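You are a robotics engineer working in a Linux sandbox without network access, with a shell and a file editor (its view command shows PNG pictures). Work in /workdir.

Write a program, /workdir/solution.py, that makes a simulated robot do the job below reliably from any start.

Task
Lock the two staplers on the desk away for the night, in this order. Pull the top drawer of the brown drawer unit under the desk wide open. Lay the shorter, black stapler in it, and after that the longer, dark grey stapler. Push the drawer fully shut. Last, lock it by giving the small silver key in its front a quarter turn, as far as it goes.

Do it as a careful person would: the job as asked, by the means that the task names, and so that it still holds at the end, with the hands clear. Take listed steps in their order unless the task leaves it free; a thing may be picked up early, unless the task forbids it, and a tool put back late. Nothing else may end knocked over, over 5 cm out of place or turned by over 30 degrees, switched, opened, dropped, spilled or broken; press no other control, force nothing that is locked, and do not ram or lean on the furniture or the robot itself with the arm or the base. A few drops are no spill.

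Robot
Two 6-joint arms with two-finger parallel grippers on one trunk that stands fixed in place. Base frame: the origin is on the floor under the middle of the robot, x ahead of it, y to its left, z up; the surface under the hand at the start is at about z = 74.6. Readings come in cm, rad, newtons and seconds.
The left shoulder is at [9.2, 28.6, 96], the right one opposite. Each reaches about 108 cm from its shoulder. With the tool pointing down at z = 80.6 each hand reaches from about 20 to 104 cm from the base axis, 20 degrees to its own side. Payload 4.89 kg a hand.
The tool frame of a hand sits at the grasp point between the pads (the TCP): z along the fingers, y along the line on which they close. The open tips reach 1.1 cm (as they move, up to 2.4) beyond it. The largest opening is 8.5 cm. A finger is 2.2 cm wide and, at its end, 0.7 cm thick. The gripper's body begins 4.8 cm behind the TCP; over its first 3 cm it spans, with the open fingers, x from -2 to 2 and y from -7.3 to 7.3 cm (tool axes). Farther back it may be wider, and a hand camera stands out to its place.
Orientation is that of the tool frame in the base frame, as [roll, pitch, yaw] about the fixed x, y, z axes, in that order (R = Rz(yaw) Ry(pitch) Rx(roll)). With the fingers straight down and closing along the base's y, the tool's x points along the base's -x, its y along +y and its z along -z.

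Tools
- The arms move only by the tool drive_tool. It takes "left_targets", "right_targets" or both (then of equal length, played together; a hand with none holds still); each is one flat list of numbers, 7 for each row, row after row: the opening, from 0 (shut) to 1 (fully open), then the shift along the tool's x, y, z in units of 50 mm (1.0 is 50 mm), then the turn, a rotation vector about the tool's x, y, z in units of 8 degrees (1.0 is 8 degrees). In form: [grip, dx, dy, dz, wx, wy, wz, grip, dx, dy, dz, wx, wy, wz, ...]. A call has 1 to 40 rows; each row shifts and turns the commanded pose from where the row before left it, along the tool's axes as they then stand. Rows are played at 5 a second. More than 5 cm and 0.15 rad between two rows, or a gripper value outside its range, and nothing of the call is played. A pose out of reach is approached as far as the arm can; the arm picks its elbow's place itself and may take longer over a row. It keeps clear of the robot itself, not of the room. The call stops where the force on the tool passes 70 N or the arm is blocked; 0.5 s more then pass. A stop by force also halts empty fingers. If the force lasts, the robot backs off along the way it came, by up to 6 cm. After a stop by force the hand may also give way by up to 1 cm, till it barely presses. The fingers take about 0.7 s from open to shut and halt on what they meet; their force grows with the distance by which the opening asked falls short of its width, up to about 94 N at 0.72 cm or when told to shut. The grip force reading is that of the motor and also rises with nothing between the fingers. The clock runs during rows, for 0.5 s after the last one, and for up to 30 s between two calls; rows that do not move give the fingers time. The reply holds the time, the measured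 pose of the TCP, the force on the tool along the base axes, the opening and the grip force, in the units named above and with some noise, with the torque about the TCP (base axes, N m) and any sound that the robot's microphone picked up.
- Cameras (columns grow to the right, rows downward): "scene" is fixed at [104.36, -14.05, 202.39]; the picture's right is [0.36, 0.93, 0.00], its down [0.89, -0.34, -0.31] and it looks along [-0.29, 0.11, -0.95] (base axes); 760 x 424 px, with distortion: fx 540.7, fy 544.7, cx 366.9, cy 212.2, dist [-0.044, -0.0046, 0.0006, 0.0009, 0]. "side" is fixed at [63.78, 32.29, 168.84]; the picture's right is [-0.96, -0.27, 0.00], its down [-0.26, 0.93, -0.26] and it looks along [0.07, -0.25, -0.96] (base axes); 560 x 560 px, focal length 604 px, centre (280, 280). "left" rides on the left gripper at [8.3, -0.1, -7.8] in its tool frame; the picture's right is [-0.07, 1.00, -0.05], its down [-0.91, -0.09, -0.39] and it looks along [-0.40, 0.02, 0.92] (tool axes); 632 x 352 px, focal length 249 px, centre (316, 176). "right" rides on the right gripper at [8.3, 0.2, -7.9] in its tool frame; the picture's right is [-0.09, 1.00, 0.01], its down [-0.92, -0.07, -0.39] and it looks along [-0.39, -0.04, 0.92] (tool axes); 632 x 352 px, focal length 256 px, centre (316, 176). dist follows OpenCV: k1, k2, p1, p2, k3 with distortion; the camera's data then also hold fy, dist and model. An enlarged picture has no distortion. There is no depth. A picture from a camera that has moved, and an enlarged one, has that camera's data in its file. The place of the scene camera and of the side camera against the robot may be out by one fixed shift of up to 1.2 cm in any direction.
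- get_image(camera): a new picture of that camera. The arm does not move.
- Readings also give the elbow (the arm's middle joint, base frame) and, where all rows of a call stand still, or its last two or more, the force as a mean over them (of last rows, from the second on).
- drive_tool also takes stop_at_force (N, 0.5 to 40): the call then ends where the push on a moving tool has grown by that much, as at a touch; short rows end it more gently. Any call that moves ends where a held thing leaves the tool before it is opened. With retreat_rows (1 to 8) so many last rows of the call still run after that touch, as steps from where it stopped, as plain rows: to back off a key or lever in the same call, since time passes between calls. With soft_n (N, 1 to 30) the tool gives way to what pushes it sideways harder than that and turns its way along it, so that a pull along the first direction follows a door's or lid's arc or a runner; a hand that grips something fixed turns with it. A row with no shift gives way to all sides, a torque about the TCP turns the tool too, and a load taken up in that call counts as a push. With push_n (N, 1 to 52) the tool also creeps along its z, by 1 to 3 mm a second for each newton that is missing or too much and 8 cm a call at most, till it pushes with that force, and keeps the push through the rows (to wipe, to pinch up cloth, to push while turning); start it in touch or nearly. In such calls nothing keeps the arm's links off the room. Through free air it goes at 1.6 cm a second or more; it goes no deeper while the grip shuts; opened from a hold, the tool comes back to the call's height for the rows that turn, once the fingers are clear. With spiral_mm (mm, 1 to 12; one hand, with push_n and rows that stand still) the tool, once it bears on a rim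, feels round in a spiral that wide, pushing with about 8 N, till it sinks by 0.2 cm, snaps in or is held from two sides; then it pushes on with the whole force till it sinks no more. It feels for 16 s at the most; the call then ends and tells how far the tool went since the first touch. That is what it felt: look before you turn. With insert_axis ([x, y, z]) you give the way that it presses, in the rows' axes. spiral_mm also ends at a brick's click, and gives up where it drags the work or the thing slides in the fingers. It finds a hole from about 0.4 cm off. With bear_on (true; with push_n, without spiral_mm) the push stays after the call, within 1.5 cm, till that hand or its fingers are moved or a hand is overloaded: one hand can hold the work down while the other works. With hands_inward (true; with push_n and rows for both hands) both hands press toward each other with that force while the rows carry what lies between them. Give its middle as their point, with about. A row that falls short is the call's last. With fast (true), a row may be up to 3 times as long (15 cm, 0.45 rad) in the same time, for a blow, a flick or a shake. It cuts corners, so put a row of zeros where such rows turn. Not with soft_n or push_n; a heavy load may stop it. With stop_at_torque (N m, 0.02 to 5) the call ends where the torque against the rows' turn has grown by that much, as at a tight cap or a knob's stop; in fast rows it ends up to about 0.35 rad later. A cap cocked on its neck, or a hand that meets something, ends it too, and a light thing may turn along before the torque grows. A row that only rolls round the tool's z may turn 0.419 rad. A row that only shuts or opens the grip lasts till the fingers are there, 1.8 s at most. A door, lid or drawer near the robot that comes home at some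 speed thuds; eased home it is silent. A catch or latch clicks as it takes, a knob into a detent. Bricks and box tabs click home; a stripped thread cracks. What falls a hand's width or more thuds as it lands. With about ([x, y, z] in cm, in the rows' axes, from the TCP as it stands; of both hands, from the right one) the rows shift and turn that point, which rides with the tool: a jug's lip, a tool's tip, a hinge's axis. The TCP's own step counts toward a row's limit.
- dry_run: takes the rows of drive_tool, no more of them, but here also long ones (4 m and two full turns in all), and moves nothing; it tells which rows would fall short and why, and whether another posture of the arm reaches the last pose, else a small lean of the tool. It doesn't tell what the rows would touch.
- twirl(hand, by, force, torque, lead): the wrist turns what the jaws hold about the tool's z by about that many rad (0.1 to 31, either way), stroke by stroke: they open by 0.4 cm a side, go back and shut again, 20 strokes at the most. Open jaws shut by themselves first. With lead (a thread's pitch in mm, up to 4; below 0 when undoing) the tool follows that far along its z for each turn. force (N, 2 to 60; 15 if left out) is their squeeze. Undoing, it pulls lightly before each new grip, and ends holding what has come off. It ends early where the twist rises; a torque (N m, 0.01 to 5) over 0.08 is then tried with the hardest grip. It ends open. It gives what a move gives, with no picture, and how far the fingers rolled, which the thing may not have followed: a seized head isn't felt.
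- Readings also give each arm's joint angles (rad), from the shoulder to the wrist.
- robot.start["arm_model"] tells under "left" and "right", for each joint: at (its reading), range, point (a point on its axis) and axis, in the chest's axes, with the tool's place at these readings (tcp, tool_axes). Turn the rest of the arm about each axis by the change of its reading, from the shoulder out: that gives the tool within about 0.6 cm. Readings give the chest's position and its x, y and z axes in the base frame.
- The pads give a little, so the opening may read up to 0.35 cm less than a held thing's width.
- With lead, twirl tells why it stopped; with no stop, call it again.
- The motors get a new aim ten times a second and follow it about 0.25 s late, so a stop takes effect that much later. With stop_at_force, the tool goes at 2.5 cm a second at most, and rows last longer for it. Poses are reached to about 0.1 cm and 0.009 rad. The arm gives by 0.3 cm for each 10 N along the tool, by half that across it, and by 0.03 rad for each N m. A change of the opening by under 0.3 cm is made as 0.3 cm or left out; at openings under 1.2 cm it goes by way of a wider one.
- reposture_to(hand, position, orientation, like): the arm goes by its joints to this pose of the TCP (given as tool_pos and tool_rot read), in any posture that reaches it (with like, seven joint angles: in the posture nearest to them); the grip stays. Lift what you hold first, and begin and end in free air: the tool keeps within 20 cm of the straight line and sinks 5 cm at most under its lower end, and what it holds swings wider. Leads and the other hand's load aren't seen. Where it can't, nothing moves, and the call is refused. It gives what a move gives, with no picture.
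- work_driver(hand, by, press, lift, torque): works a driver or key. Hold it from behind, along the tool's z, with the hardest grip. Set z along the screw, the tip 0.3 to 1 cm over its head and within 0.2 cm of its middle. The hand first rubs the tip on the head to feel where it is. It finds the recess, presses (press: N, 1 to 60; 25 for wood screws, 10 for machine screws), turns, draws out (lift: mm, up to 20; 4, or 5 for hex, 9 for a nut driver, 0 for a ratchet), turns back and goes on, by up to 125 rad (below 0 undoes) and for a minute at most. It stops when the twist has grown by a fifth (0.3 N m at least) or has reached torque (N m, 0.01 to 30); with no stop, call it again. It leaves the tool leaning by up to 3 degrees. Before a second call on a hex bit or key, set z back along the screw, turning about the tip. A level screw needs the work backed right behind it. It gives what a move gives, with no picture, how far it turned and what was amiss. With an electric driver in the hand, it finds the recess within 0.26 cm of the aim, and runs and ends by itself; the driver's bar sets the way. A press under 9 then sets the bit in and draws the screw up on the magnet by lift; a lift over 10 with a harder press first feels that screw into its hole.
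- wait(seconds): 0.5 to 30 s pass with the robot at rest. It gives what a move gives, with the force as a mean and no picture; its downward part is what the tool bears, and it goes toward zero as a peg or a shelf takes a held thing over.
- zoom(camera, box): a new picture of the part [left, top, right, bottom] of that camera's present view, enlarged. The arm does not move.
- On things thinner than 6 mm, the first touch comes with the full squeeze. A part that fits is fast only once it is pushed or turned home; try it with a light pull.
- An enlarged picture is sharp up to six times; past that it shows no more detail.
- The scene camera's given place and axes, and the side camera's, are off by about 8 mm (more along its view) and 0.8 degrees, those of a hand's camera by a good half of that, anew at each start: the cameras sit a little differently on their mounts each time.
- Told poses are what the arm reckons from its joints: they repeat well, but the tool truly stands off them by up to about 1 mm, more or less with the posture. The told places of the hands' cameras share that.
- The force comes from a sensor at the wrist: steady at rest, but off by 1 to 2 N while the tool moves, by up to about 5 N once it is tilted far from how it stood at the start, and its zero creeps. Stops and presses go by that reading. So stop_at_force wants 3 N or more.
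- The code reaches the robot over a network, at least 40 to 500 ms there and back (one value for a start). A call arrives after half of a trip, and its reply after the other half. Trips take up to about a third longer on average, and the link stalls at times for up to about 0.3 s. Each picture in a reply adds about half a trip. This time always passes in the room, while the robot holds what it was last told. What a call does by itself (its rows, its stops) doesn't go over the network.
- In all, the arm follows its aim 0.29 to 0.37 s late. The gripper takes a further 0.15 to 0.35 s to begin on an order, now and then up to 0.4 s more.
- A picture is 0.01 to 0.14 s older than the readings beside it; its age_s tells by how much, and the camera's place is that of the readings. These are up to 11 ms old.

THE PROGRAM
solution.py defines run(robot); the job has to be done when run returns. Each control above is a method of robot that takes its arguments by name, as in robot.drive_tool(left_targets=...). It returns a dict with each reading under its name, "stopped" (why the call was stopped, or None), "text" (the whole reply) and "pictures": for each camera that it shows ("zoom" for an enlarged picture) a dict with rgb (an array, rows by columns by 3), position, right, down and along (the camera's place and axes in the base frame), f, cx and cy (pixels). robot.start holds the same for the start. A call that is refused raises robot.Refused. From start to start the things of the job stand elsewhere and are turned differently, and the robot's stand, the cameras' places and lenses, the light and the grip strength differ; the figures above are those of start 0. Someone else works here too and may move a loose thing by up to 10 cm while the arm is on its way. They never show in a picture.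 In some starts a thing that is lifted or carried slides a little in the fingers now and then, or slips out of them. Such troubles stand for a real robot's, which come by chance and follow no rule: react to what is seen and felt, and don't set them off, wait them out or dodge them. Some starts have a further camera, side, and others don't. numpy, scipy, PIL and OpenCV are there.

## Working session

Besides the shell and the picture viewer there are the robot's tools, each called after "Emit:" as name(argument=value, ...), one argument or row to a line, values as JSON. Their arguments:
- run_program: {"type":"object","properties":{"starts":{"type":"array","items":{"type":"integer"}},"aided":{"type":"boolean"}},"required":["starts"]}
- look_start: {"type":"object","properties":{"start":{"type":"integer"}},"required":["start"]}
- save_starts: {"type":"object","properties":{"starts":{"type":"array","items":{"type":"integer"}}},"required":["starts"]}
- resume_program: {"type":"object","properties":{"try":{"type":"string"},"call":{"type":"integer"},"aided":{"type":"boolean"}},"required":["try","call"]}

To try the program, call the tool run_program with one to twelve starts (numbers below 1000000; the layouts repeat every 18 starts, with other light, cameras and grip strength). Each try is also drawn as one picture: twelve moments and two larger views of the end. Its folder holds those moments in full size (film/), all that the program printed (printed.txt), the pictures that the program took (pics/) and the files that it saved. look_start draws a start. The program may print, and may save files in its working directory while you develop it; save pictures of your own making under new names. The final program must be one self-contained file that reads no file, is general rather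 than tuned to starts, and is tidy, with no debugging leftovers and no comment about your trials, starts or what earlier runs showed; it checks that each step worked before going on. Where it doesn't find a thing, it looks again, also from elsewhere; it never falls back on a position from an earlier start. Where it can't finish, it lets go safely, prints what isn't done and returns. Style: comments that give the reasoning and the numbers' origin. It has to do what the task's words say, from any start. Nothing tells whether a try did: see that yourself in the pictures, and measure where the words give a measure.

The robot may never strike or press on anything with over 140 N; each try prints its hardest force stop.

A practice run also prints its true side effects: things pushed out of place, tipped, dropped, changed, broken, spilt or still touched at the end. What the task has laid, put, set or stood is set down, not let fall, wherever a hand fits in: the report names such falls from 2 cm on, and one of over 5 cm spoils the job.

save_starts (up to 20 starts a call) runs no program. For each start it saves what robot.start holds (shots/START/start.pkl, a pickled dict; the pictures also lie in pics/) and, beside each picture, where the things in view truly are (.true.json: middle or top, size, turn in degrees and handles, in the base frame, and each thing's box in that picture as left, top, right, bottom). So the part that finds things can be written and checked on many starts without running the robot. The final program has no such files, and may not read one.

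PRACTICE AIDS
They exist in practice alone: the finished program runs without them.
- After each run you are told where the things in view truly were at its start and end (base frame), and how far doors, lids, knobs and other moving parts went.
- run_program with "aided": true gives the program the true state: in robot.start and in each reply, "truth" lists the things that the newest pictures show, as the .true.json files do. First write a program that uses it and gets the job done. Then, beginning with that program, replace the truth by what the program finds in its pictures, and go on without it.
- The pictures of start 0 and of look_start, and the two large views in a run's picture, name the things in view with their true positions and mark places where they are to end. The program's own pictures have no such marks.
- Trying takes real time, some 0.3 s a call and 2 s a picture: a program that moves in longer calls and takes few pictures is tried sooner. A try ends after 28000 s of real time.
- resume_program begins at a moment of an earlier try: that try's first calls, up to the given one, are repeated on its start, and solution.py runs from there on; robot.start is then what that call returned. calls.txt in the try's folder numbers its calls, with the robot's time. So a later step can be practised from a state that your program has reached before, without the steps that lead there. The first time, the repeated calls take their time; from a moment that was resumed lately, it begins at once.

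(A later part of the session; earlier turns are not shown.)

Emit:
run_program(
  starts=[78,79,65,66,67,59,70,57],
)

```text
start 78: the program ran to its end; ended at 443 s after 187 calls; force stops 0; side effects: none; picture: runs/010_start78/film.png
truly, at the start (base frame, cm): top drawer middle [118.1, 6.9, 49.1], slid to 0.0 (shut 0.0, open 35.0); black stapler middle [90.5, -13.1, 76.0], turned -89.0 degrees; grey stapler middle [59.1, -34.9, 76.0], turned 121.0 degrees; drawer key middle [95.3, 8.5, 57.3], turned to 0.0 degrees (shut 0.0, open 90.0); grey stapler release button middle [65.1, -31.3, 75.9], slid to -0.0 (shut 0.0, open 0.3); grey stapler lever middle [58.4, -35.3, 78.8], turned to -0.0 degrees (shut 0.0, open 10.0); black stapler release button middle [84.5, -13.2, 75.9], slid to -0.0 (shut 0.0, open 0.3); black stapler lever middle [91.0, -13.1, 78.6], turned to -0.0 degrees (shut 0.0, open 12.0); black stapler magazine middle [90.2, -13.1, 77.6], turned to 0.0 degrees (shut 0.0, open 8.0); black stapler tray middle [91.7, -13.1, 77.1], slid to 0.02 (shut 0.0, open 8.2)
truly, at the end (base frame, cm): top drawer middle [118.1, 6.9, 49.1], slid to 0.0 (shut 0.0, open 35.0); black stapler middle [123.0, 8.3, 48.0], turned -137.0 degrees; grey stapler middle [115.7, 1.3, 48.0], turned 43.0 degrees; drawer key middle [95.3, 8.5, 57.3], turned to 90.0 degrees (shut 0.0, open 90.0); letter scale tare button middle [33.6, -93.4, 76.3], slid to -0.0 (shut 0.0, open 0.2); binder clip middle [27.1, -99.0, 75.2], turned -116.0 degrees; letter scale middle [43.5, -95.8, 75.3], turned -136.0 degrees; pen middle [19.9, -105.9, 74.9], turned -128.0 degrees; marker pen middle [21.2, -110.2, 75.3], turned -140.0 degrees; delivery note middle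 [57.6, -81.7, 74.4], its own corners [[54.6, -69.2, 74.4], [44.8, -80.3, 74.4], [60.6, -94.2, 74.4], [70.4, -83.1, 74.4]], 100% lying open; lock bar middle [95.9, 4.8, 36.7], slid to 0.47 (shut 0.0, open 0.6)
truly, parts that move: top drawer slides from 0 (shut) to 350 (open) mm: 0 at the start, 0 to 350 on the way, 0 at the end; drawer key turns from 0 (shut) to 90 (open) degrees: 0 at the start, 0 to 90 on the way, 90 at the end; grey stapler release button slides from 0 (shut) to 3 (open) mm: -0 at the start, -0 to -0 on the way, -0 at the end; grey stapler lever turns from 0 (shut) to 10 (open) degrees: -0 at the start, -0 to -0 on the way, -0 at the end; black stapler release button slides from 0 (shut) to 3 (open) mm: -0 at the start, -0 to -0 on the way, -0 at the end; black stapler lever turns from 0 (shut) to 12 (open) degrees: -0 at the start, -0 to 0.1 on the way, -0 at the end; black stapler magazine turns from 0 (shut) to 8 (open) degrees: 0 at the start, 0 to 0.1 on the way, 0 at the end; black stapler tray slides from 0 (shut) to 82 (open) mm: 0.2 at the start, 0.2 to 0.2 on the way, 0.2 at the end
Trying to lay in the grey stapler: the grey stapler is still not in the drawer.
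Done: both staplers lie in the top drawer, which is shut and locked.

start 79: the program ran to its end; ended at 291 s after 129 calls; force stops 0; side effects: none; picture: runs/010_start79/film.png
truly, at the start (base frame, cm): top drawer middle [113.0, -3.2, 48.7], slid to 0.0 (shut 0.0, open 35.0); black stapler middle [77.4, -34.2, 75.6], turned -144.0 degrees; grey stapler middle [54.4, -41.1, 75.6], turned -149.0 degrees; drawer key middle [90.4, 0.4, 57.0], turned to 0.0 degrees (shut 0.0, open 90.0); grey stapler release button middle [50.9, -35.0, 75.6], slid to -0.0 (shut 0.0, open 0.3); grey stapler lever middle [54.8, -41.7, 78.4], turned to -0.0 degrees (shut 0.0, open 10.0); black stapler release button middle [73.9, -29.4, 75.6], slid to -0.0 (shut 0.0, open 0.3); black stapler lever middle [77.6, -34.6, 78.2], turned to -0.0 degrees (shut 0.0, open 12.0)
truly, at the end (base frame, cm): top drawer middle [113.0, -3.1, 48.7], slid to 0.0 (shut 0.0, open 35.0); black stapler middle [118.2, -2.8, 47.6], turned 39.0 degrees; grey stapler middle [109.6, -8.1, 47.6], turned -142.0 degrees; drawer key middle [90.3, 0.3, 56.9], turned to 90.0 degrees (shut 0.0, open 90.0); letter scale tare button middle [20.1, -95.8, 75.9], slid to -0.0 (shut 0.0, open 0.2); binder clip middle [13.2, -100.8, 74.8], turned -121.0 degrees; letter scale middle [29.8, -99.1, 74.9], turned -141.0 degrees; pen middle [5.4, -107.1, 74.6], turned -133.0 degrees; delivery note middle [45.1, -86.2, 74.1], its own corners [[43.2, -73.5, 74.1], [32.5, -83.7, 74.1], [47.0, -98.9, 74.1], [57.7, -88.7, 74.1]], 100% lying open; marker pen middle [6.4, -111.5, 74.9], turned -145.0 degrees; crumpled paper ball middle [26.3, -114.8, 76.0], turned -141.0 degrees; grey stapler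 release button middle [105.3, -2.6, 47.6], slid to -0.0 (shut 0.0, open 0.3); lock bar middle [90.7, -3.4, 36.3], slid to 0.47 (shut 0.0, open 0.6)
truly, parts that move: top drawer slides from 0 (shut) to 350 (open) mm: 0 at the start, 0 to 350 on the way, 0 at the end; drawer key turns from 0 (shut) to 90 (open) degrees: 0 at the start, 0 to 90 on the way, 90 at the end; grey stapler release button slides from 0 (shut) to 3 (open) mm: -0 at the start, -0 to -0 on the way, -0 at the end; grey stapler lever turns from 0 (shut) to 10 (open) degrees: -0 at the start, -0 to -0 on the way, -0 at the end; black stapler release button slides from 0 (shut) to 3 (open) mm: -0 at the start, -0 to -0 on the way, -0 at the end; black stapler lever turns from 0 (shut) to 12 (open) degrees: -0 at the start, -0 to -0 on the way, -0 at the end; middle drawer slides from 0 (shut) to 350 (open) mm: 0 at the start, 0 to 0 on the way, 0 at the end; black stapler tray slides from 0 (shut) to 82 (open) mm: 0.2 at the start, 0.2 to 0.2 on the way, 0.2 at the end
Trying to push the drawer shut: the drawer still stands 2.8 cm open.
Done: both staplers lie in the top drawer, which is shut and locked.

start 65: the program ran to its end; ended at 288 s after 143 calls; force stops 0; side effects: none; picture: runs/010_start65/film.png
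truly, at the start (base frame, cm): top drawer middle [105.4, 6.8, 48.9], slid to 0.0 (shut 0.0, open 35.0); black stapler middle [84.1, -44.7, 75.9], turned 163.0 degrees; grey stapler middle [49.2, -48.2, 75.9], turned -24.0 degrees; drawer key middle [82.6, 8.0, 57.2], turned to 0.0 degrees (shut 0.0, open 90.0); grey stapler lever middle [49.6, -47.5, 78.7], turned to -0.0 degrees (shut 0.0, open 10.0); grey stapler tray middle [49.7, -47.2, 77.0], slid to 0.02 (shut 0.0, open 8.2)
truly, at the end (base frame, cm): top drawer middle [80.9, 31.7, 48.9], slid to 34.99 (shut 0.0, open 35.0); black stapler middle [86.3, 32.6, 47.9], turned 45.0 degrees; top desk drawer top [81.8, 30.7, 46.3], turned -136.0 degrees; grey stapler middle [75.7, -16.8, 76.3], turned -161.0 degrees; drawer key middle [58.1, 33.0, 57.2], turned to 0.0 degrees (shut 0.0, open 90.0); grey stapler magazine middle [76.8, -15.6, 76.2], turned to 0.0 degrees (shut 0.0, open 6.0); grey stapler tray middle [75.3, -15.3, 76.3], slid to 0.01 (shut 0.0, open 8.2); grey stapler lever middle [76.5, -14.0, 76.2], turned to -0.0 degrees (shut 0.0, open 10.0); letter scale tare button middle [22.4, -94.8, 76.2], slid to -0.0 (shut 0.0, open 0.2); binder clip middle [16.0, -100.5, 75.1], turned -116.0 degrees; letter scale middle [32.3, -97.1, 75.2], turned -136.0 degrees; pen middle [8.9, -107.5, 74.8], turned -128.0 degrees; delivery note middle [46.3, -82.7, 74.3], its own corners [[43.1, -70.3, 74.3], [33.5, -81.5, 74.3], [49.4, -95.2, 74.3], [59.1, -83.9, 74.3]], 100% lying open; marker pen middle [10.3, -111.7, 75.2], turned -140.0 degrees; crumpled paper ball middle [30.4, -113.0, 76.2], turned -136.0 degrees; invoice top sheet middle [74.1, -55.4, 74.3], its own corners [[71.3, -42.8, 74.3], [61.3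, -53.7, 74.3], [76.8, -67.9, 74.3], [86.8, -57.0, 74.3]], 100% lying open
truly, parts that move: top drawer slides from 0 (shut) to 350 (open) mm: 0 at the start, 0 to 350 on the way, 349.9 at the end; drawer key turns from 0 (shut) to 90 (open) degrees: 0 at the start, 0 to 0 on the way, 0 at the end; grey stapler lever turns from 0 (shut) to 10 (open) degrees: -0 at the start, -0 to -0 on the way, -0 at the end; grey stapler tray slides from 0 (shut) to 82 (open) mm: 0.2 at the start, 0.1 to 0.2 on the way, 0.1 at the end; middle drawer slides from 0 (shut) to 350 (open) mm: 0 at the start, 0 to 0 on the way, 0 at the end; black stapler lever turns from 0 (shut) to 12 (open) degrees: -0 at the start, -0 to 3.1 on the way, -0 at the end; black stapler tray slides from 0 (shut) to 82 (open) mm: 0.2 at the start, 0 to 0.2 on the way, 0 at the end; black stapler release button slides from 0 (shut) to 3 (open) mm: -0 at the start, -0 to -0 on the way, -0 at the end
The black stapler has slipped out of the fingers: looking for it.
The grey stapler has slipped out of the fingers: looking for it.
The grey stapler has slipped out of the fingers: looking for it.
Trying to lay in the grey stapler: the grey stapler is still not in the drawer.
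Trying to lay in the grey stapler: the grey stapler is still not in the drawer.
Not done: lay in the grey stapler; push the drawer shut; lock it; draw the hand back.

start 66: the program ran to its end; ended at 283 s after 150 calls; force stops 0; side effects: none; picture: runs/010_start66/film.png
truly, at the start (base frame, cm): top drawer middle [111.8, 15.6, 49.8], slid to 0.0 (shut 0.0, open 35.0); black stapler middle [95.2, -12.4, 76.8], turned 35.0 degrees; grey stapler middle [53.9, -43.8, 76.8], turned 11.0 degrees; drawer key middle [89.0, 15.0, 58.1], turned to 0.0 degrees (shut 0.0, open 90.0); black stapler lever middle [94.9, -12.1, 79.3], turned to -0.0 degrees (shut 0.0, open 12.0); black stapler magazine middle [95.4, -12.7, 78.3], turned to 0.0 degrees (shut 0.0, open 8.0); black stapler tray middle [94.5, -11.5, 77.8], slid to 0.02 (shut 0.0, open 8.2); grey stapler lever middle [53.7, -43.1, 79.5], turned to -0.0 degrees (shut 0.0, open 10.0); grey stapler tray middle [53.7, -42.7, 77.8], slid to 0.02 (shut 0.0, open 8.2); invoice bottom sheet middle [85.1, -48.9, 75.2], its own corners [[81.0, -36.7, 75.2], [72.2, -48.7, 75.2], [89.1, -61.1, 75.2], [97.9, -49.2, 75.2]], 100% lying open; invoice top sheet middle [85.6, -48.8, 75.2], its own corners [[81.8, -36.5, 75.2], [72.7, -48.2, 75.2], [89.3, -61.1, 75.2], [98.4, -49.4, 75.2]], 100% lying open
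truly, at the end (base frame, cm): top drawer middle [111.8, 15.6, 49.8], slid to 0.0 (shut 0.0, open 35.0); black stapler middle [117.2, 17.0, 48.8], turned 49.0 degrees; grey stapler middle [108.0, 11.6, 48.8], turned 49.0 degrees; drawer key middle [88.9, 15.0, 58.0], turned to 90.0 degrees (shut 0.0, open 90.0); letter scale tare button middle [37.2, -92.3, 77.1], slid to -0.0 (shut 0.0, open 0.2); binder clip middle [31.3, -98.4, 76.0], turned -111.0 degrees; letter scale middle [47.3, -93.7, 76.1], turned -131.0 degrees; marker pen middle [26.5, -110.1, 76.1], turned -135.0 degrees; delivery note middle [60.0, -78.3, 75.2], its own corners [[55.9, -66.1, 75.2], [47.2, -78.1, 75.2], [64.2, -90.5, 75.2], [72.9, -78.5, 75.2]], 100% lying open; lock bar middle [90.0, 11.4, 37.4], slid to 0.47 (shut 0.0, open 0.6); grey stapler lever middle [107.4, 12.1, 51.5], turned to -0.0 degrees (shut 0.0, open 10.0)
truly, parts that move: top drawer slides from 0 (shut) to 350 (open) mm: 0 at the start, 0 to 350 on the way, 0 at the end; drawer key turns from 0 (shut) to 90 (open) degrees: 0 at the start, 0 to 90 on the way, 90 at the end; black stapler lever turns from 0 (shut) to 12 (open) degrees: -0 at the start, -0 to 7.2 on the way, -0 at the end; black stapler magazine turns from 0 (shut) to 8 (open) degrees: 0 at the start, 0 to 7.2 on the way, 0 at the end; black stapler tray slides from 0 (shut) to 82 (open) mm: 0.2 at the start, 0 to 0.2 on the way, 0.1 at the end; grey stapler lever turns from 0 (shut) to 10 (open) degrees: -0 at the start, -0 to -0 on the way, -0 at the end; grey stapler tray slides from 0 (shut) to 82 (open) mm: 0.2 at the start, 0.2 to 0.2 on the way, 0.2 at the end; middle drawer slides from 0 (shut) to 350 (open) mm: 0 at the start, 0 to 0 on the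 way, 0 at the end
The black stapler has slid in the fingers: putting it down to grip it afresh.
The black stapler has slipped out of the fingers: looking for it.
The black stapler has slipped out of the fingers: looking for it.
The grey stapler has slipped out of the fingers: looking for it.
Done: both staplers lie in the top drawer, which is shut and locked.

start 67: the program ran to its end; ended at 234 s after 111 calls; force stops 0; side effects: none; picture: runs/010_start67/film.png
truly, at the start (base frame, cm): top drawer middle [108.7, 4.2, 49.1], slid to 0.0 (shut 0.0, open 35.0); black stapler middle [87.8, -34.0, 76.0], turned 127.0 degrees; grey stapler middle [46.2, -49.1, 76.0], turned -9.0 degrees; drawer key middle [85.9, 5.5, 57.3], turned to 0.0 degrees (shut 0.0, open 90.0); grey stapler lever middle [46.3, -48.4, 78.8], turned to -0.0 degrees (shut 0.0, open 10.0); grey stapler tray middle [46.4, -48.0, 77.1], slid to 0.02 (shut 0.0, open 8.2)
truly, at the end (base frame, cm): top drawer middle [108.7, 4.2, 49.1], slid to 0.0 (shut 0.0, open 35.0); black stapler middle [111.5, 7.5, 48.0], turned 44.0 degrees; grey stapler middle [104.3, 0.5, 48.0], turned 44.0 degrees; drawer key middle [85.8, 5.4, 57.3], turned to 90.0 degrees (shut 0.0, open 90.0); letter scale tare button middle [25.3, -97.2, 76.3], slid to -0.0 (shut 0.0, open 0.2); binder clip middle [19.0, -102.8, 75.3], turned -116.0 degrees; letter scale middle [35.3, -99.5, 75.3], turned -136.0 degrees; pen middle [11.8, -109.8, 74.9], turned -128.0 degrees; marker pen middle [13.2, -114.1, 75.3], turned -140.0 degrees; delivery note middle [49.2, -85.1, 74.4], its own corners [[46.1, -72.7, 74.4], [36.4, -83.9, 74.4], [52.4, -97.6, 74.4], [62.0, -86.4, 74.4]], 100% lying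 open; crumpled paper ball middle [33.3, -115.4, 76.4], turned -136.0 degrees; lock bar middle [86.5, 1.7, 36.7], slid to 0.47 (shut 0.0, open 0.6); grey stapler lever middle [103.7, 1.1, 50.8], turned to -0.0 degrees (shut 0.0, open 10.0); grey stapler tray middle [103.5, 1.4, 49.1], slid to 0.02 (shut 0.0, open 8.2)
truly, parts that move: top drawer slides from 0 (shut) to 350 (open) mm: 0 at the start, 0 to 350 on the way, 0 at the end; drawer key turns from 0 (shut) to 90 (open) degrees: 0 at the start, 0 to 90 on the way, 90 at the end; grey stapler lever turns from 0 (shut) to 10 (open) degrees: -0 at the start, -0 to -0 on the way, -0 at the end; grey stapler tray slides from 0 (shut) to 82 (open) mm: 0.2 at the start, 0.2 to 0.2 on the way, 0.2 at the end; middle drawer slides from 0 (shut) to 350 (open) mm: 0 at the start, 0 to 0 on the way, 0 at the end; black stapler lever turns from 0 (shut) to 12 (open) degrees: -0 at the start, -0 to -0 on the way, -0 at the end; black stapler magazine turns from 0 (shut) to 8 (open) degrees: 0 at the start, 0 to 0 on the way, 0 at the end; black stapler tray slides from 0 (shut) to 82 (open) mm: 0.2 at the start, 0.2 to 0.2 on the way, 0.2 at the end
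Done: both staplers lie in the top drawer, which is shut and locked.

start 59: the program ran to its end; ended at 225 s after 114 calls; force stops 0; side effects: none; picture: runs/010_start59/film.png
truly, at the start (base frame, cm): top drawer middle [110.5, 5.3, 48.9], slid to 0.0 (shut 0.0, open 35.0); black stapler middle [58.8, -28.1, 75.8], turned 13.0 degrees; grey stapler middle [65.6, -40.0, 75.8], turned 90.0 degrees; drawer key middle [87.8, 7.6, 57.1], turned to 0.0 degrees (shut 0.0, open 90.0); black stapler lever middle [58.7, -27.7, 78.4], turned to -0.0 degrees (shut 0.0, open 12.0); black stapler tray middle [58.6, -27.0, 76.9], slid to 0.02 (shut 0.0, open 8.2); grey stapler lever middle [64.8, -40.0, 78.6], turned to -0.0 degrees (shut 0.0, open 10.0); grey stapler tray middle [64.4, -40.0, 76.9], slid to 0.02 (shut 0.0, open 8.2); grey stapler magazine middle [65.9, -40.0, 77.4], turned to 0.0 degrees (shut 0.0, open 6.0)
truly, at the end (base frame, cm): top drawer middle [110.5, 5.3, 48.9], slid to 0.0 (shut 0.0, open 35.0); black stapler middle [109.3, 4.6, 47.8], turned -105.0 degrees; grey stapler middle [118.1, 3.4, 47.8], turned 41.0 degrees; drawer key middle [87.7, 7.5, 57.1], turned to 90.0 degrees (shut 0.0, open 90.0); letter scale tare button middle [23.1, -92.5, 76.1], slid to -0.0 (shut 0.0, open 0.2); binder clip middle [16.5, -97.9, 75.0], turned -118.0 degrees; letter scale middle [33.0, -95.2, 75.1], turned -138.0 degrees; pen middle [9.1, -104.6, 74.7], turned -130.0 degrees; delivery note middle [47.5, -81.5, 74.2], its own corners [[44.9, -68.9, 74.2], [34.8, -79.7, 74.2], [50.1, -94.0, 74.2], [60.2, -83.2, 74.2]], 100% lying open; marker pen middle [10.3, -108.9, 75.1], turned -142.0 degrees; crumpled paper ball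 middle [30.3, -111.1, 76.1], turned -138.0 degrees; eraser middle [43.6, -108.5, 75.3], turned -123.0 degrees
truly, parts that move: top drawer slides from 0 (shut) to 350 (open) mm: 0 at the start, 0 to 350 on the way, 0 at the end; drawer key turns from 0 (shut) to 90 (open) degrees: 0 at the start, 0 to 90 on the way, 90 at the end; black stapler lever turns from 0 (shut) to 12 (open) degrees: -0 at the start, -0 to -0 on the way, -0 at the end; black stapler tray slides from 0 (shut) to 82 (open) mm: 0.2 at the start, 0 to 0.2 on the way, -0 at the end; grey stapler lever turns from 0 (shut) to 10 (open) degrees: -0 at the start, -0 to -0 on the way, -0 at the end; grey stapler tray slides from 0 (shut) to 82 (open) mm: 0.2 at the start, 0.2 to 0.2 on the way, 0.2 at the end; grey stapler magazine turns from 0 (shut) to 6 (open) degrees: 0 at the start, 0 to 0 on the way, 0 at the end; letter scale tare button slides from 0 (shut) to 2 (open) mm: -0 at the start, -0 to -0 on the way, -0 at the end
The black stapler has slipped out of the fingers: looking for it.
Done: both staplers lie in the top drawer, which is shut and locked.

start 70: the program ran to its end; ended at 271 s after 113 calls; force stops 0; side effects: none; picture: runs/010_start70/film.png
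truly, at the start (base frame, cm): top drawer middle [109.8, 9.8, 49.1], slid to 0.0 (shut 0.0, open 35.0); black stapler middle [68.5, -19.3, 76.1], turned -68.0 degrees; grey stapler middle [40.5, -42.8, 76.1], turned 33.0 degrees; drawer key middle [87.0, 11.4, 57.4], turned to 0.0 degrees (shut 0.0, open 90.0); black stapler lever middle [68.9, -19.1, 78.6], turned to -0.0 degrees (shut 0.0, open 12.0); black stapler magazine middle [68.2, -19.4, 77.6], turned to 0.0 degrees (shut 0.0, open 8.0); black stapler tray middle [69.5, -18.9, 77.1], slid to 0.02 (shut 0.0, open 8.2); grey stapler lever middle [40.1, -42.1, 78.8], turned to -0.0 degrees (shut 0.0, open 10.0); grey stapler tray middle [39.9, -41.8, 77.1], slid to 0.02 (shut 0.0, open 8.2); grey stapler magazine middle [40.7, -43.1, 77.6], turned to 0.0 degrees (shut 0.0, open 6.0)
truly, at the end (base frame, cm): top drawer middle [109.8, 9.8, 49.1], slid to 0.01 (shut 0.0, open 35.0); black stapler middle [112.7, 13.0, 48.1], turned -137.0 degrees; grey stapler middle [105.5, 6.1, 48.1], turned 43.0 degrees; drawer key middle [86.9, 11.4, 57.3], turned to 90.0 degrees (shut 0.0, open 90.0); letter scale tare button middle [25.1, -90.4, 76.4], slid to -0.0 (shut 0.0, open 0.2); binder clip middle [18.7, -96.0, 75.3], turned -116.0 degrees; letter scale middle [35.0, -92.9, 75.4], turned -136.0 degrees; pen middle [11.5, -102.9, 74.9], turned -128.0 degrees; delivery note middle [49.2, -78.7, 74.5], its own corners [[46.2, -66.2, 74.5], [36.4, -77.3, 74.5], [52.2, -91.2, 74.5], [62.0, -80.1, 74.5]], 100% lying open; marker pen middle [12.8, -107.2, 75.4], turned -140.0 degrees; crumpled paper ball middle [32.9, -108.8, 76.4], turned -136.0 degrees; lock bar middle [87.6, 7.7, 36.7], slid to 0.47 (shut 0.0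, open 0.6); eraser middle [46.0, -105.9, 75.1], turned -121.0 degrees; grey stapler lever middle [105.0, 6.7, 50.8], turned to -0.0 degrees (shut 0.0, open 10.0); grey stapler tray middle [104.7, 7.0, 49.1], slid to 0.02 (shut 0.0, open 8.2)
truly, parts that move: top drawer slides from 0 (shut) to 350 (open) mm: 0 at the start, 0 to 350 on the way, 0.1 at the end; drawer key turns from 0 (shut) to 90 (open) degrees: 0 at the start, 0 to 90 on the way, 90 at the end; black stapler lever turns from 0 (shut) to 12 (open) degrees: -0 at the start, -0 to -0 on the way, -0 at the end; black stapler magazine turns from 0 (shut) to 8 (open) degrees: 0 at the start, 0 to 0 on the way, 0 at the end; black stapler tray slides from 0 (shut) to 82 (open) mm: 0.2 at the start, 0.2 to 0.2 on the way, 0.2 at the end; grey stapler lever turns from 0 (shut) to 10 (open) degrees: -0 at the start, -0 to -0 on the way, -0 at the end; grey stapler tray slides from 0 (shut) to 82 (open) mm: 0.2 at the start, 0.2 to 0.2 on the way, 0.2 at the end; grey stapler magazine turns from 0 (shut) to 6 (open) degrees: 0 at the start, 0 to 0 on the way, 0 at the end
Done: both staplers lie in the top drawer, which is shut and locked.

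start 57: the program ran to its end; ended at 266 s after 114 calls; force stops 0; side effects: none; picture: runs/010_start57/film.png
truly, at the start (base frame, cm): top drawer middle [105.5, 11.2, 50.2], slid to 0.0 (shut 0.0, open 35.0); black stapler middle [51.8, -30.9, 77.1], turned 103.0 degrees; grey stapler middle [44.3, -52.8, 77.1], turned -36.0 degrees; drawer key middle [82.7, 11.8, 58.4], turned to 0.0 degrees (shut 0.0, open 90.0); black stapler lever middle [51.3, -31.0, 79.7], turned to -0.0 degrees (shut 0.0, open 12.0); black stapler magazine middle [52.1, -30.8, 78.7], turned to 0.0 degrees (shut 0.0, open 8.0); black stapler tray middle [50.7, -31.2, 78.2], slid to 0.02 (shut 0.0, open 8.2); grey stapler lever middle [44.7, -52.1, 79.9], turned to -0.0 degrees (shut 0.0, open 10.0); grey stapler tray middle [44.9, -51.8, 78.2], slid to 0.02 (shut 0.0, open 8.2); grey stapler magazine middle [44.1, -53.0, 78.7], turned to 0.0 degrees (shut 0.0, open 6.0)
truly, at the end (base frame, cm): top drawer middle [105.5, 11.2, 50.2], slid to 0.0 (shut 0.0, open 35.0); black stapler middle [108.3, 14.5, 49.1], turned 46.0 degrees; grey stapler middle [101.4, 7.3, 49.1], turned 44.0 degrees; drawer key middle [82.6, 11.8, 58.3], turned to 90.0 degrees (shut 0.0, open 90.0); letter scale tare button middle [25.0, -92.5, 77.4], slid to -0.0 (shut 0.0, open 0.2); binder clip middle [18.9, -98.3, 76.4], turned -114.0 degrees; letter scale middle [35.0, -94.5, 76.4], turned -134.0 degrees; pen middle [11.9, -105.5, 76.0], turned -126.0 degrees; delivery note middle [48.6, -79.8, 75.5], its own corners [[45.1, -67.4, 75.5], [35.8, -78.9, 75.5], [52.1, -92.1, 75.5], [61.4, -80.6, 75.5]], 100% lying open; marker pen middle [13.4, -109.7, 76.4], turned -138.0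 degrees; crumpled paper ball middle [33.5, -110.5, 77.4], turned -134.0 degrees; lock bar middle [83.4, 8.1, 37.8], slid to 0.47 (shut 0.0, open 0.6); eraser middle [46.6, -107.0, 76.1], turned -119.0 degrees; grey stapler lever middle [100.9, 7.9, 51.9], turned to -0.0 degrees (shut 0.0, open 10.0)
truly, parts that move: top drawer slides from 0 (shut) to 350 (open) mm: 0 at the start, 0 to 350 on the way, 0 at the end; drawer key turns from 0 (shut) to 90 (open) degrees: 0 at the start, 0 to 90 on the way, 90 at the end; black stapler lever turns from 0 (shut) to 12 (open) degrees: -0 at the start, -0 to -0 on the way, -0 at the end; black stapler magazine turns from 0 (shut) to 8 (open) degrees: 0 at the start, 0 to 0 on the way, 0 at the end; black stapler tray slides from 0 (shut) to 82 (open) mm: 0.2 at the start, 0.2 to 0.2 on the way, 0.2 at the end; grey stapler lever turns from 0 (shut) to 10 (open) degrees: -0 at the start, -0 to 0.1 on the way, -0 at the end; grey stapler tray slides from 0 (shut) to 82 (open) mm: 0.2 at the start, 0.2 to 0.2 on the way, 0.2 at the end; grey stapler magazine turns from 0 (shut) to 6 (open) degrees: 0 at the start, 0 to 0.1 on the way, 0 at the end
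Done: both staplers lie in the top drawer, which is shut and locked.
```

```bash
cd /workdir/dev; wc -l src/*.py; cat src/i_stow.py
```

```text
  165 src/a_head.py
  143 src/b_arm.py
   91 src/c_view.py
  188 src/d_unit.py
  219 src/e_stapler.py
  105 src/f_room.py
   92 src/g_body.py
  227 src/h_drawer.py
  342 src/i_stow.py
   26 src/z_run.py
 1598 total


# ---------------------------------------------------------------- carrying the staplers

@dataclass
class Transfer:
    """How one hand takes a stapler from where it stands to another place."""
    arm: Arm
    stapler: Stapler
    hold: Pose       # the tool in the stapler's axes
    opening: float   # of the fingers on their way down
    vias: tuple = ()
    target: Stapler = None

    @property
    def grip(self):
        return self.stapler.pose @ self.hold

    @property
    def approach(self):
        """The way down: from where the camera sees the whole stapler, to just over it, to the grip."""
        return [self.grip.back(6).shifted(6 * Z), self.grip.back(6), self.grip]

    def held(self):
        """The stapler where the hand has it now."""
        pose = self.arm.tool @ self.hold.inverse()
        return replace(self.stapler, place=pose.p, yaw=heading(pose.R[:, 0]))


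class StaplerWork:
    """Finding the staplers and bringing them into the open drawer."""

    # Ways round the corner between the desk's edge and the drawer's right side, in unit axes.
    # The first keeps 8 cm from the drop to the floor; the others need less reach.
    CORNERS = (((-13, 12), (-6, 3)), ((-11, 13), (-5, 6)), ((-8, 15),), ((-8, 30),))
    # Leaning the hand along the stapler (degrees) lengthens the reach and leaves the pads flat
    # on its sides. Leaning it farther, or across, which rolls the stapler, is the last resort.
    LEANS = (list(product((0, 10, 20, 30), [0])), list(product((0, 10, 20, 30, 40), (0, 12, 24))))

    def __init__(self, body):
        self.body, self.room = body, body.room
        self.left, self.right = body.arms
        self.cameras = list(body.robot.start["pictures"])
        self.stowed = set()
        self.contents = np.zeros((0, 3))   # points of what lies in the drawer
        self.mistaken = None               # a sighting that the fingers showed to be the other kind

    @property
    def frame(self):
        return self.room.unit.frame

    def others(self, stapler):
        """Points of the other stapler, if that is on the desk."""
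        return np.reshape([s.footprint() for s in self.room.staplers.values() if s.kind is not stapler.kind],
                          (-1, 3))

    def desk_map(self, camera):
        view = self.body.view(camera)
        if camera == self.left.side:
            view.correct(self.room.unit.mount)
        return DeskMap(view, self.frame)

    def look(self, *cameras):
        """Bring what is known of the staplers on the desk up to date."""
        maps = [self.desk_map(camera) for camera in cameras]
        known, wrong = self.room.staplers, self.mistaken
        sightings = [s for desk in maps for kind in (BLACK, GREY) if kind not in self.stowed
                     for s in desk.candidates(kind)
                     if not (wrong and s.kind is wrong.kind and s.shift_to(wrong) < 4)]
        # One that is out of view still counts, but for less than any clear new sighting.
        sightings += [replace(s, score=min(s.score, 0.75), fresh=False) for s in known.values()
                      if not any(desk.covers(s) for desk in maps)]
        self.room.staplers = {}
        for s in likeliest(sightings):
            # Upright, both ends look much alike; keep the earlier choice, so the grip stays the same.
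            if s.kind in known and not s.lying and np.cos(s.yaw - known[s.kind].yaw) < 0:
                s.yaw += np.pi
            self.room.staplers[s.kind] = s

    def look_in_drawer(self, kind):
        """Count a stapler that slipped as stowed if something new of its size lies in the drawer."""
        unit, side = self.room.unit, self.left.side
        self.body.grip(self.left, OPEN)
        self.park(self.left)
        middle = self.frame.out((unit.opening / 2 + FRONT_X, 0, DRAWER_FLOOR))
        view = self.body.close_up(side, self.body.view(side), middle, 25)
        view.correct(unit.mount)
        things = things_in_drawer(view, unit)
        new = np.linalg.norm(things[:, None] - self.contents, axis=-1).min(1, initial=np.inf) > 2.5
        if new.sum() > 18:   # half of the smaller one's footprint
            self.stowed.add(kind)
            self.contents = things

    def survey(self):
        """Look at the desk with all cameras, then take the right arm out of the way."""
        self.look(*self.cameras)
        self.park(self.right)

    def overhead(self, arm, places):
        """Travel to the first good one of some places, high over the desk, fingers down."""
        points = [self.frame.out((x, y, DESK_TOP + 26)) for x, y in places]
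        return self.body.go(arm, [Pose(p, pointing(-Z, arm.shoulder - p)) for p in points])

    def park(self, arm):
        x, y, _ = self.frame.into(arm.shoulder)
        places = (product((21, 28), (0, 8)) if arm is self.left
                  else product((x - 38, x - 46, x - 30), (max(y, 125), y)))
        if not self.overhead(arm, places):
            raise Trouble(f"the {arm.side} arm has no place to wait")

    def find(self, kind):
        """Look from ever more places till the stapler is seen clearly."""
        def searches():
            yield self.cameras
            for arm, ys in ((self.left, (50, 25, 0)), (self.right, (95, 70))):
                self.park(self.right)
                self.body.grip(arm, OPEN)
                for y in ys:
                    if self.overhead(arm, product((-12, -4, 4, 12), [y])):
                        yield [arm.side]
                self.park(arm)
            yield self.cameras

        for cameras in searches():
            self.look(*cameras)
            if kind in self.room.staplers and self.room.staplers[kind].score > 0.8:
                break
        if kind not in self.room.staplers:
            raise Trouble(f"the {kind.name} is not seen on the desk")
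        return self.room.staplers[kind]

    def grips(self, arm, stapler, leans):
        """The workable grips across a stapler, the most upright and central first."""
        # Lying on its side it is taken at the hinge, where the squeeze cannot drive a staple.
        shifts = [stapler.kind.hinge] if stapler.lying else [0, 2, -2]
        ahead, aside, _ = np.where(stapler.pose.into(arm.shoulder) > 0, 1, -1)
        for (along, across), shift, roll in sorted(product(leans, shifts, (ahead, -ahead)),
                                                   key=lambda s: s[0][0] + 2 * s[0][1] + 12 * abs(s[1])):
            axes = spin(X, -aside * across * DEG) @ spin(Y, ahead * along * DEG) @ pointing(-Z, roll * X)
            for opening in (OPEN, 7, 6)[across > 0:]:
                # The fingertips end just over the base plate, which is wider than the lever.
                lowest = np.abs(axes[2]) @ (FINGER_HALF, opening / 2 + FINGER_THICK, 2.3)
                hold = Pose((shift, 0, lowest + (0.8 if stapler.lying or across else 1.5)), axes)
                if self.can_take(transfer := Transfer(arm, stapler, hold, opening)):
                    yield transfer
                    break

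    def can_take(self, transfer):
        poses = line(transfer.approach)
        return self.room.follow(transfer.arm, poses, transfer.opening, moved=transfer.stapler) is not None

    def way(self, transfer):
        """The tool's poses, 2 cm apart, from over the grip to over the target.

        The stapler turns in the first leg. It travels 3 cm over the desk, so that
        it would not fall far, and rises to 8 cm only to pass the other one.
        """
        stapler, target = transfer.stapler, transfer.target
        level = line([stapler.pose] + [Pose((x, y, stapler.place[2]), target.pose.R)
                                       for x, y, _ in (*transfer.vias, target.place)])
        others, (long, wide, _) = self.others(stapler), stapler.kind.size
        gaps = [Box((-long, -wide, 0), (long, wide, 5), pose).distance(others).min(initial=np.inf)
                for pose in level]
        lifts = np.interp(gaps, (5, 10), (8, 3))
        return [pose.shifted(lift * Z) @ transfer.hold for pose, lift in zip(level, lifts)]

    def can_carry(self, transfer):
        arm, kind, end = transfer.arm, transfer.stapler.kind, transfer.target.pose @ transfer.hold

        def free(poses):
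            return self.room.follow(arm, poses, kind.grip + 2.5, held=kind) is not None

        corners = [Pose(via + 3 * Z, transfer.target.pose.R) @ transfer.hold for via in transfer.vias]
        if not all(free([pose]) for pose in (*corners, end)):
            return False
        way = self.way(transfer)
        return free(way + line([way[-1], end, self.risen(end)]))

    def risen(self, tool):
        """The pose straight above, with the fingers 4 cm over any stapler on the desk."""
        return tool.shifted((DESK_TOP + 12 - self.frame.into(tool.p)[2]) * Z)

    def slots(self, stapler):
        """Groups of places in the drawer, the best group first.

        Lengthwise and 5 cm off the middle, the gripper's body just fits between the drawer's
        sides. Crosswise and tighter places are for when the first stapler has fallen in the way.
        """
        unit = self.room.unit
        for (least, most), across in product(((3, np.inf), (1.5, 3), (-1, 1.5)), (0, np.pi / 2)):
            slots = [replace(stapler, place=self.frame.out((unit.opening - back, y, DRAWER_FLOOR)),
                             yaw=unit.yaw + across + flip)
                     for back, y, flip in product((20, 17, 23, 14, 27), (-5, 5), (0, np.pi))]
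            yield [slot for slot in slots if least < slot.gap_to(self.contents) <= most]

    def into_drawer(self, stapler, leans):
        """A transfer by the left hand, or None."""
        # If it can, it first moves inland and turns square to the edge: a dropped one rolls sideways.
        x0, y0, _ = self.frame.into(stapler.place)
        routes = [((min(x0, -19), y0 - 5),) * inland + corners
                  for corners in self.CORNERS for inland in (int(y0 > 20), 0)]
        routes = [tuple(self.frame.out((x, y, DESK_TOP)) for x, y in route if y < y0) for route in routes]
        grips = list(self.grips(self.left, stapler, leans))
        for slots in self.slots(stapler):
            for vias, grip, slot in product(routes, grips, slots):
                if self.can_carry(transfer := replace(grip, vias=vias, target=slot)):
                    return transfer
        return None

    def along_desk(self, stapler, leans):
        """A transfer by the right hand to a free spot from which the left can take it, or None."""
        grips = list(self.grips(self.right, stapler, leans))
        for x, y, flip in product((-19, -16, -13.5), (50, 40, 60, 70, 30, 80), (0, np.pi)):
            place = self.frame.out((x, y, DESK_TOP))
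            toward = normed((self.left.shoulder - place) * (1, 1, 0))
            there = replace(stapler, place=place, yaw=heading(toward) + flip)
            if there.gap_to(self.others(stapler)) < 7.5:
                continue
            transfer = next(filter(self.can_carry, (replace(grip, target=there) for grip in grips)), None)
            # The left hand must manage even if the stapler comes to stand 1.5 cm farther off.
            if transfer and self.into_drawer(replace(there, place=place - 1.5 * toward), leans):
                return transfer
        return None

    def plan(self, stapler):
        """The next transfer, planned with the idle arm out of the way."""
        for leans in self.LEANS:
            for idle, planner in ((self.right, self.into_drawer), (self.left, self.along_desk)):
                self.park(idle)
                if transfer := planner(stapler, leans):
                    return transfer
        del self.room.staplers[stapler.kind]   # the next try looks again
        raise Trouble(f"neither hand can take the {stapler.kind.name} where it is")

    def stow(self, kind):
        """Lay one stapler in the drawer, beginning anew wherever it comes to be on the way."""
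        for _ in range(10):
            transfer = self.aim(self.room.staplers.get(kind) or self.find(kind))
            if transfer and self.take(transfer):
                self.carry(transfer)
            if kind in self.stowed:
                return
        raise Trouble(f"the {kind.name} is still not in the drawer")

    def aim(self, stapler):
        """Bring a hand over the stapler; gives the transfer, or None if the close view upsets the plan."""
        transfer = self.plan(stapler)
        self.body.grip(transfer.arm, transfer.opening)
        if not self.body.go(transfer.arm, transfer.approach[:1]):
            raise Trouble(f"there is no room over the {stapler.kind.name}")
        self.body.grip(transfer.arm, OPEN)
        if not self.stowed:   # someone may have put the other one in the way
            self.look(*(camera for camera in self.cameras if camera not in ("left", "right")))
            self.room.staplers[stapler.kind] = stapler
        self.look(transfer.arm.side)
        seen = self.room.staplers.get(stapler.kind)
        if not (seen and seen.fresh and seen.lying == stapler.lying
                and seen.shift_to(stapler) < 2.5 and np.cos(seen.yaw - stapler.yaw) > 0):
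            return None
        transfer = replace(transfer, stapler=seen)
        return transfer if self.can_take(transfer) and self.can_carry(transfer) else None

    def take(self, transfer):
        """Come down round the stapler and grip it; False, and back up, if it is not there."""
        body, arm, stapler, kind = self.body, transfer.arm, transfer.stapler, transfer.stapler.kind
        body.grip(arm, transfer.opening)
        # Look with the fingertips just over it, and again before they close.
        for pose in transfer.approach[1:]:
            stopped = body.move(arm, pose, 0.5, stop_at_force=5)
            if stopped and np.linalg.norm(arm.tool.p - pose.p) > 0.7:
                break
            if not self.desk_map(arm.side).confirms(stapler):
                break
        else:
            # Upright it gets the full squeeze. Lying, it gets about 25 N: more would work the lever.
            width = kind.heel if stapler.lying else kind.grip
            for squeeze in (0.25, 0.55) if stapler.lying else (1,):
                body.grip(arm, width - squeeze)
                if self.holds(arm):
                    break
            # Upright, the two kinds differ by 0.7 cm in width, which settles which one this is.
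            if kind is BLACK and not stapler.lying and abs(arm.width - GREY.grip) < 0.33:
                self.mistaken = self.room.staplers.pop(kind)
            elif self.holds(arm) and arm.width < width + 0.5:
                return True
            body.grip(arm, transfer.opening)
        body.reach(arm, transfer.approach[0])
        return False

    def holds(self, arm):
        return arm.width > arm.asked + 0.12   # empty fingers reach the asked opening to 0.05 cm

    def carry(self, transfer):
        """Take the gripped stapler along its way and set it down; if it slips out, look where it is."""
        body, arm, kind = self.body, transfer.arm, transfer.stapler.kind
        way, gripped = self.way(transfer), arm.width
        del self.room.staplers[kind]
        # Feel the grip after the lift, and every 25 cm up to the last safe place on the desk.
        xs = self.frame.into([(pose @ transfer.hold.inverse()).p for pose in way])[:, 0]
        inland = np.flatnonzero(xs < DESK_EDGE - 6).max(initial=0) + 1
        rests = sorted({1, *range(inland, 1, -13), len(way)})
        try:
            for first, last in zip([0, *rests], rests):
                stopped = body.play(arm, line([arm.tool, *way[first:last]], 3, 0.12))
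                if not self.holds(arm):
                    break
                body.arrived(arm, way[last - 1], stopped)
                if (abs(arm.width - gripped) > 0.12 and last <= inland
                        and transfer.held().gap_to(self.others(transfer.stapler)) > 5):
                    print(f"The {kind.name} has slid in the fingers: putting it down to grip it afresh.")
                    break
        finally:
            placed = self.set_down(transfer)
        if not placed:
            print(f"The {kind.name} has slipped out of the fingers: looking for it.")
            self.look(*self.cameras)
            if kind not in self.room.staplers and arm is self.left:
                self.look_in_drawer(kind)

    def set_down(self, transfer):
        """Lower the stapler till it bears, let go and rise; False if it was lost before."""
        body, arm, kind = self.body, transfer.arm, transfer.stapler.kind
        x, _, z = self.frame.into(transfer.held().place)
        ground = DESK_TOP if x < DESK_EDGE else DRAWER_FLOOR
        rest = arm.tool.shifted((ground - z) * Z)
        there = replace(transfer.held(), place=transfer.held().place + (ground - z) * Z)
        # Even if it has swung in the fingers, it cannot touch from 6 cm up.
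        if self.holds(arm) and z > ground + 7:
            body.move(arm, rest.shifted(6 * Z), 2)
        # A touch well above the ground is an end that hangs low, or noise: go on a little firmer.
        for force in (3, 6, 6):
            if self.holds(arm) and arm.tool.p[2] > rest.p[2] + 0.6:
                body.move(arm, rest.shifted(-1.2 * Z), 0.2, stop_at_force=force)
        placed = self.holds(arm)
        if placed and ground == DESK_TOP:
            self.room.staplers[kind] = there
        elif placed:
            self.stowed.add(kind)
            self.contents = np.vstack([self.contents, there.footprint()])
        body.grip(arm, kind.grip + 2.5)
        body.reach(arm, self.risen(arm.tool))
        return placed
```

```bash
cd /workdir; grep -E "aim|take|carry|seen" runs/010_start65/log.txt | grep -v "   pic" | sed -e 's/stow\.//; s/  */ /g; s/ F \[.*\] w/ w/' | cut -c1-150 | tail -70; cat runs/010_start65/printed.txt | tail
```

```text
141.7 take.grip l 1 p [-26.33 51.29 23.35] w 3.15 
143.0 carry l 1 p [-26.46 51.28 26.36] w 3.15 
146.6 carry l 13 p [-20.47 31.86 26.25] w 3.15 
150.2 carry l 13 p [-10.61 9.06 26.34] w 3.15 
154.2 carry l 14 p [11.76 -5.06 26.26] w 3.15 
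157.8 carry.set_down.move l 13 p [11.65 -5.01 1.35] w 3.15 
165.3 carry.set_down.move l 37 p [11.7 -5.08 -4.66] w 3.15 stopped in row 33 (left hand): the force on the tool changed by as much as was asked; the c
166.9 carry.set_down.grip l 1 p [11.7 -5.08 -4.66] w 5.7 
170.9 carry.set_down.reach.move l 15 p [11.7 -5.1 31.37] w 5.7 
172.6 aim.grip l 1 p [11.7 -5.1 31.35] w 8.51 
178.6 aim.go.travel l 25 p [-19.41 72.42 34.26] w 8.51 
 seen grey 0.89 [-20.24 77.49] -68;
182.9 take.move l 12 p [-18.25 72.84 28.64] w 8.51 
187.2 take.move l 13 p [-19.44 75.64 23.27] w 8.51 
190.0 take.grip l 1 p [-19.48 75.62 23.3 ] w 3.96 
191.5 carry l 2 p [-19.47 75.68 26.36] w 3.96 
193.7 carry l 6 p [-19.1 73.6 26.33] w 3.96 
197.3 carry l 13 p [-17.27 58.5 26.35] w 3.96 
199.7 carry l 13 p [-15.2 43.27 26.37] w 2.89 stopped in row 8 (left hand): the held thing left the tool; the commanded pose is now the measured one h
201.6 carry.set_down.grip l 1 p [-15.18 43.27 26.37] w 6.4 
203.0 carry.set_down.reach.move l 2 p [-15.17 43.27 31.29] w 6.4 
 seen grey SIDE 0.93 [-17.89 47.23] 12;
208.3 aim.grip l 1 p [-15.17 43.28 31.29] w 8.51 
210.3 aim.go.travel l 5 p [-21.43 46.47 34.26] w 8.51 
 seen grey SIDE 0.88 [-18.09 47.33] 12;
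214.6 take.move l 12 p [-21.62 46.56 28.38] w 8.51 
219.0 take.move l 13 p [-23.68 46.13 22.6 ] w 8.51 
221.9 take.grip l 1 p [-23.68 46.15 22.63] w 4.33 
223.4 carry l 2 p [-23.66 46.22 25.62] w 4.33 
226.1 carry l 8 p [-22.84 32.76 25.67] w 4.07 stopped in row 8 (left hand): the held thing left the tool; the commanded pose is now the measured one
227.7 carry.set_down.grip l 1 p [-22.85 32.77 25.67] w 6.4 
229.3 carry.set_down.reach.move l 3 p [-22.83 32.8 31.36] w 6.4 
 seen grey 0.74 [-16.44 36.33] 11;
234.3 aim.grip l 1 p [-22.82 32.81 31.35] w 8.47 
236.0 aim.go.travel l 3 p [-15.36 36.45 35.09] w 8.47 
 seen grey SIDE 0.91 [-16.2 36.46] 11;
238.8 aim.go.travel l 5 p [-18.86 36.02 33.82] w 8.47 
 seen grey 0.79 [-16.23 36.32] 6;
241.8 aim.go.travel l 5 p [-15.23 36.4 35.18] w 8.47 
 seen grey SIDE 0.92 [-16.1 36.4] 11;
244.8 aim.go.travel l 5 p [-18.74 35.98 33.92] w 8.47 
 seen grey 0.79 [-16.21 36.27] 5;
247.9 aim.go.travel l 5 p [-15.12 36.28 35.08] w 8.47 
 seen grey SIDE 0.92 [-16.1 36.4] 11;
250.8 aim.go.travel l 5 p [-18.81 35.9 33.83] w 8.47 
 seen grey 0.79 [-16.26 36.33] 5;
253.9 aim.go.travel l 5 p [-15.17 36.42 35.18] w 8.47 
 seen grey SIDE 0.92 [-16. 36.43] 11;
256.8 aim.go.travel l 5 p [-18.67 35.92 33.79] w 8.47 
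 seen grey 0.79 [-16.27 36.45] 8;
259.9 aim.go.travel l 5 p [-15.26 36.59 35.17] w 8.47 
 seen grey SIDE 0.92 [-16.09 36.39] 10;
262.8 aim.go.travel l 5 p [-18.75 35.87 33.91] w 8.47 
 seen grey 0.79 [-16.21 36.27] 5;
265.9 aim.go.travel l 5 p [-15.17 36.39 35.07] w 8.47 
 seen grey SIDE 0.92 [-16.13 36.4 ] 11;
268.8 aim.go.travel l 5 p [-18.71 35.95 33.85] w 8.47 
 seen grey 0.80 [-16.25 36.34] 6;
271.9 aim.go.travel l 5 p [-15.22 36.4 35.14] w 8.47 
 seen grey SIDE 0.92 [-16.1 36.41] 11;
274.8 aim.go.travel l 5 p [-18.79 35.89 33.83] w 8.47 
 seen grey 0.79 [-16.45 36.75] 14;
277.9 aim.go.travel l 5 p [-15.41 36.98 35.22] w 8.47 
 seen grey SIDE 0.91 [-16.18 36.49] 11;
280.8 aim.go.travel l 5 p [-18.84 36.05 33.82] w 8.47 
 seen grey 0.78 [-16.45 36.75] 14;
283.8 aim.go.travel l 5 p [-15.52 36.96 35.16] w 8.47 
 seen grey SIDE 0.91 [-16.38 36.43] 10;
286.7 aim.go.travel l 5 p [-18.96 35.97 33.88] w 8.47 
 seen grey 0.78 [-16.23 36.31] 5;
The black stapler has slipped out of the fingers: looking for it.
The grey stapler has slipped out of the fingers: looking for it.
The grey stapler has slipped out of the fingers: looking for it.
Trying to lay in the grey stapler: the grey stapler is still not in the drawer.
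Trying to lay in the grey stapler: the grey stapler is still not in the drawer.
Not done: lay in the grey stapler; push the drawer shut; lock it; draw the hand back.
```

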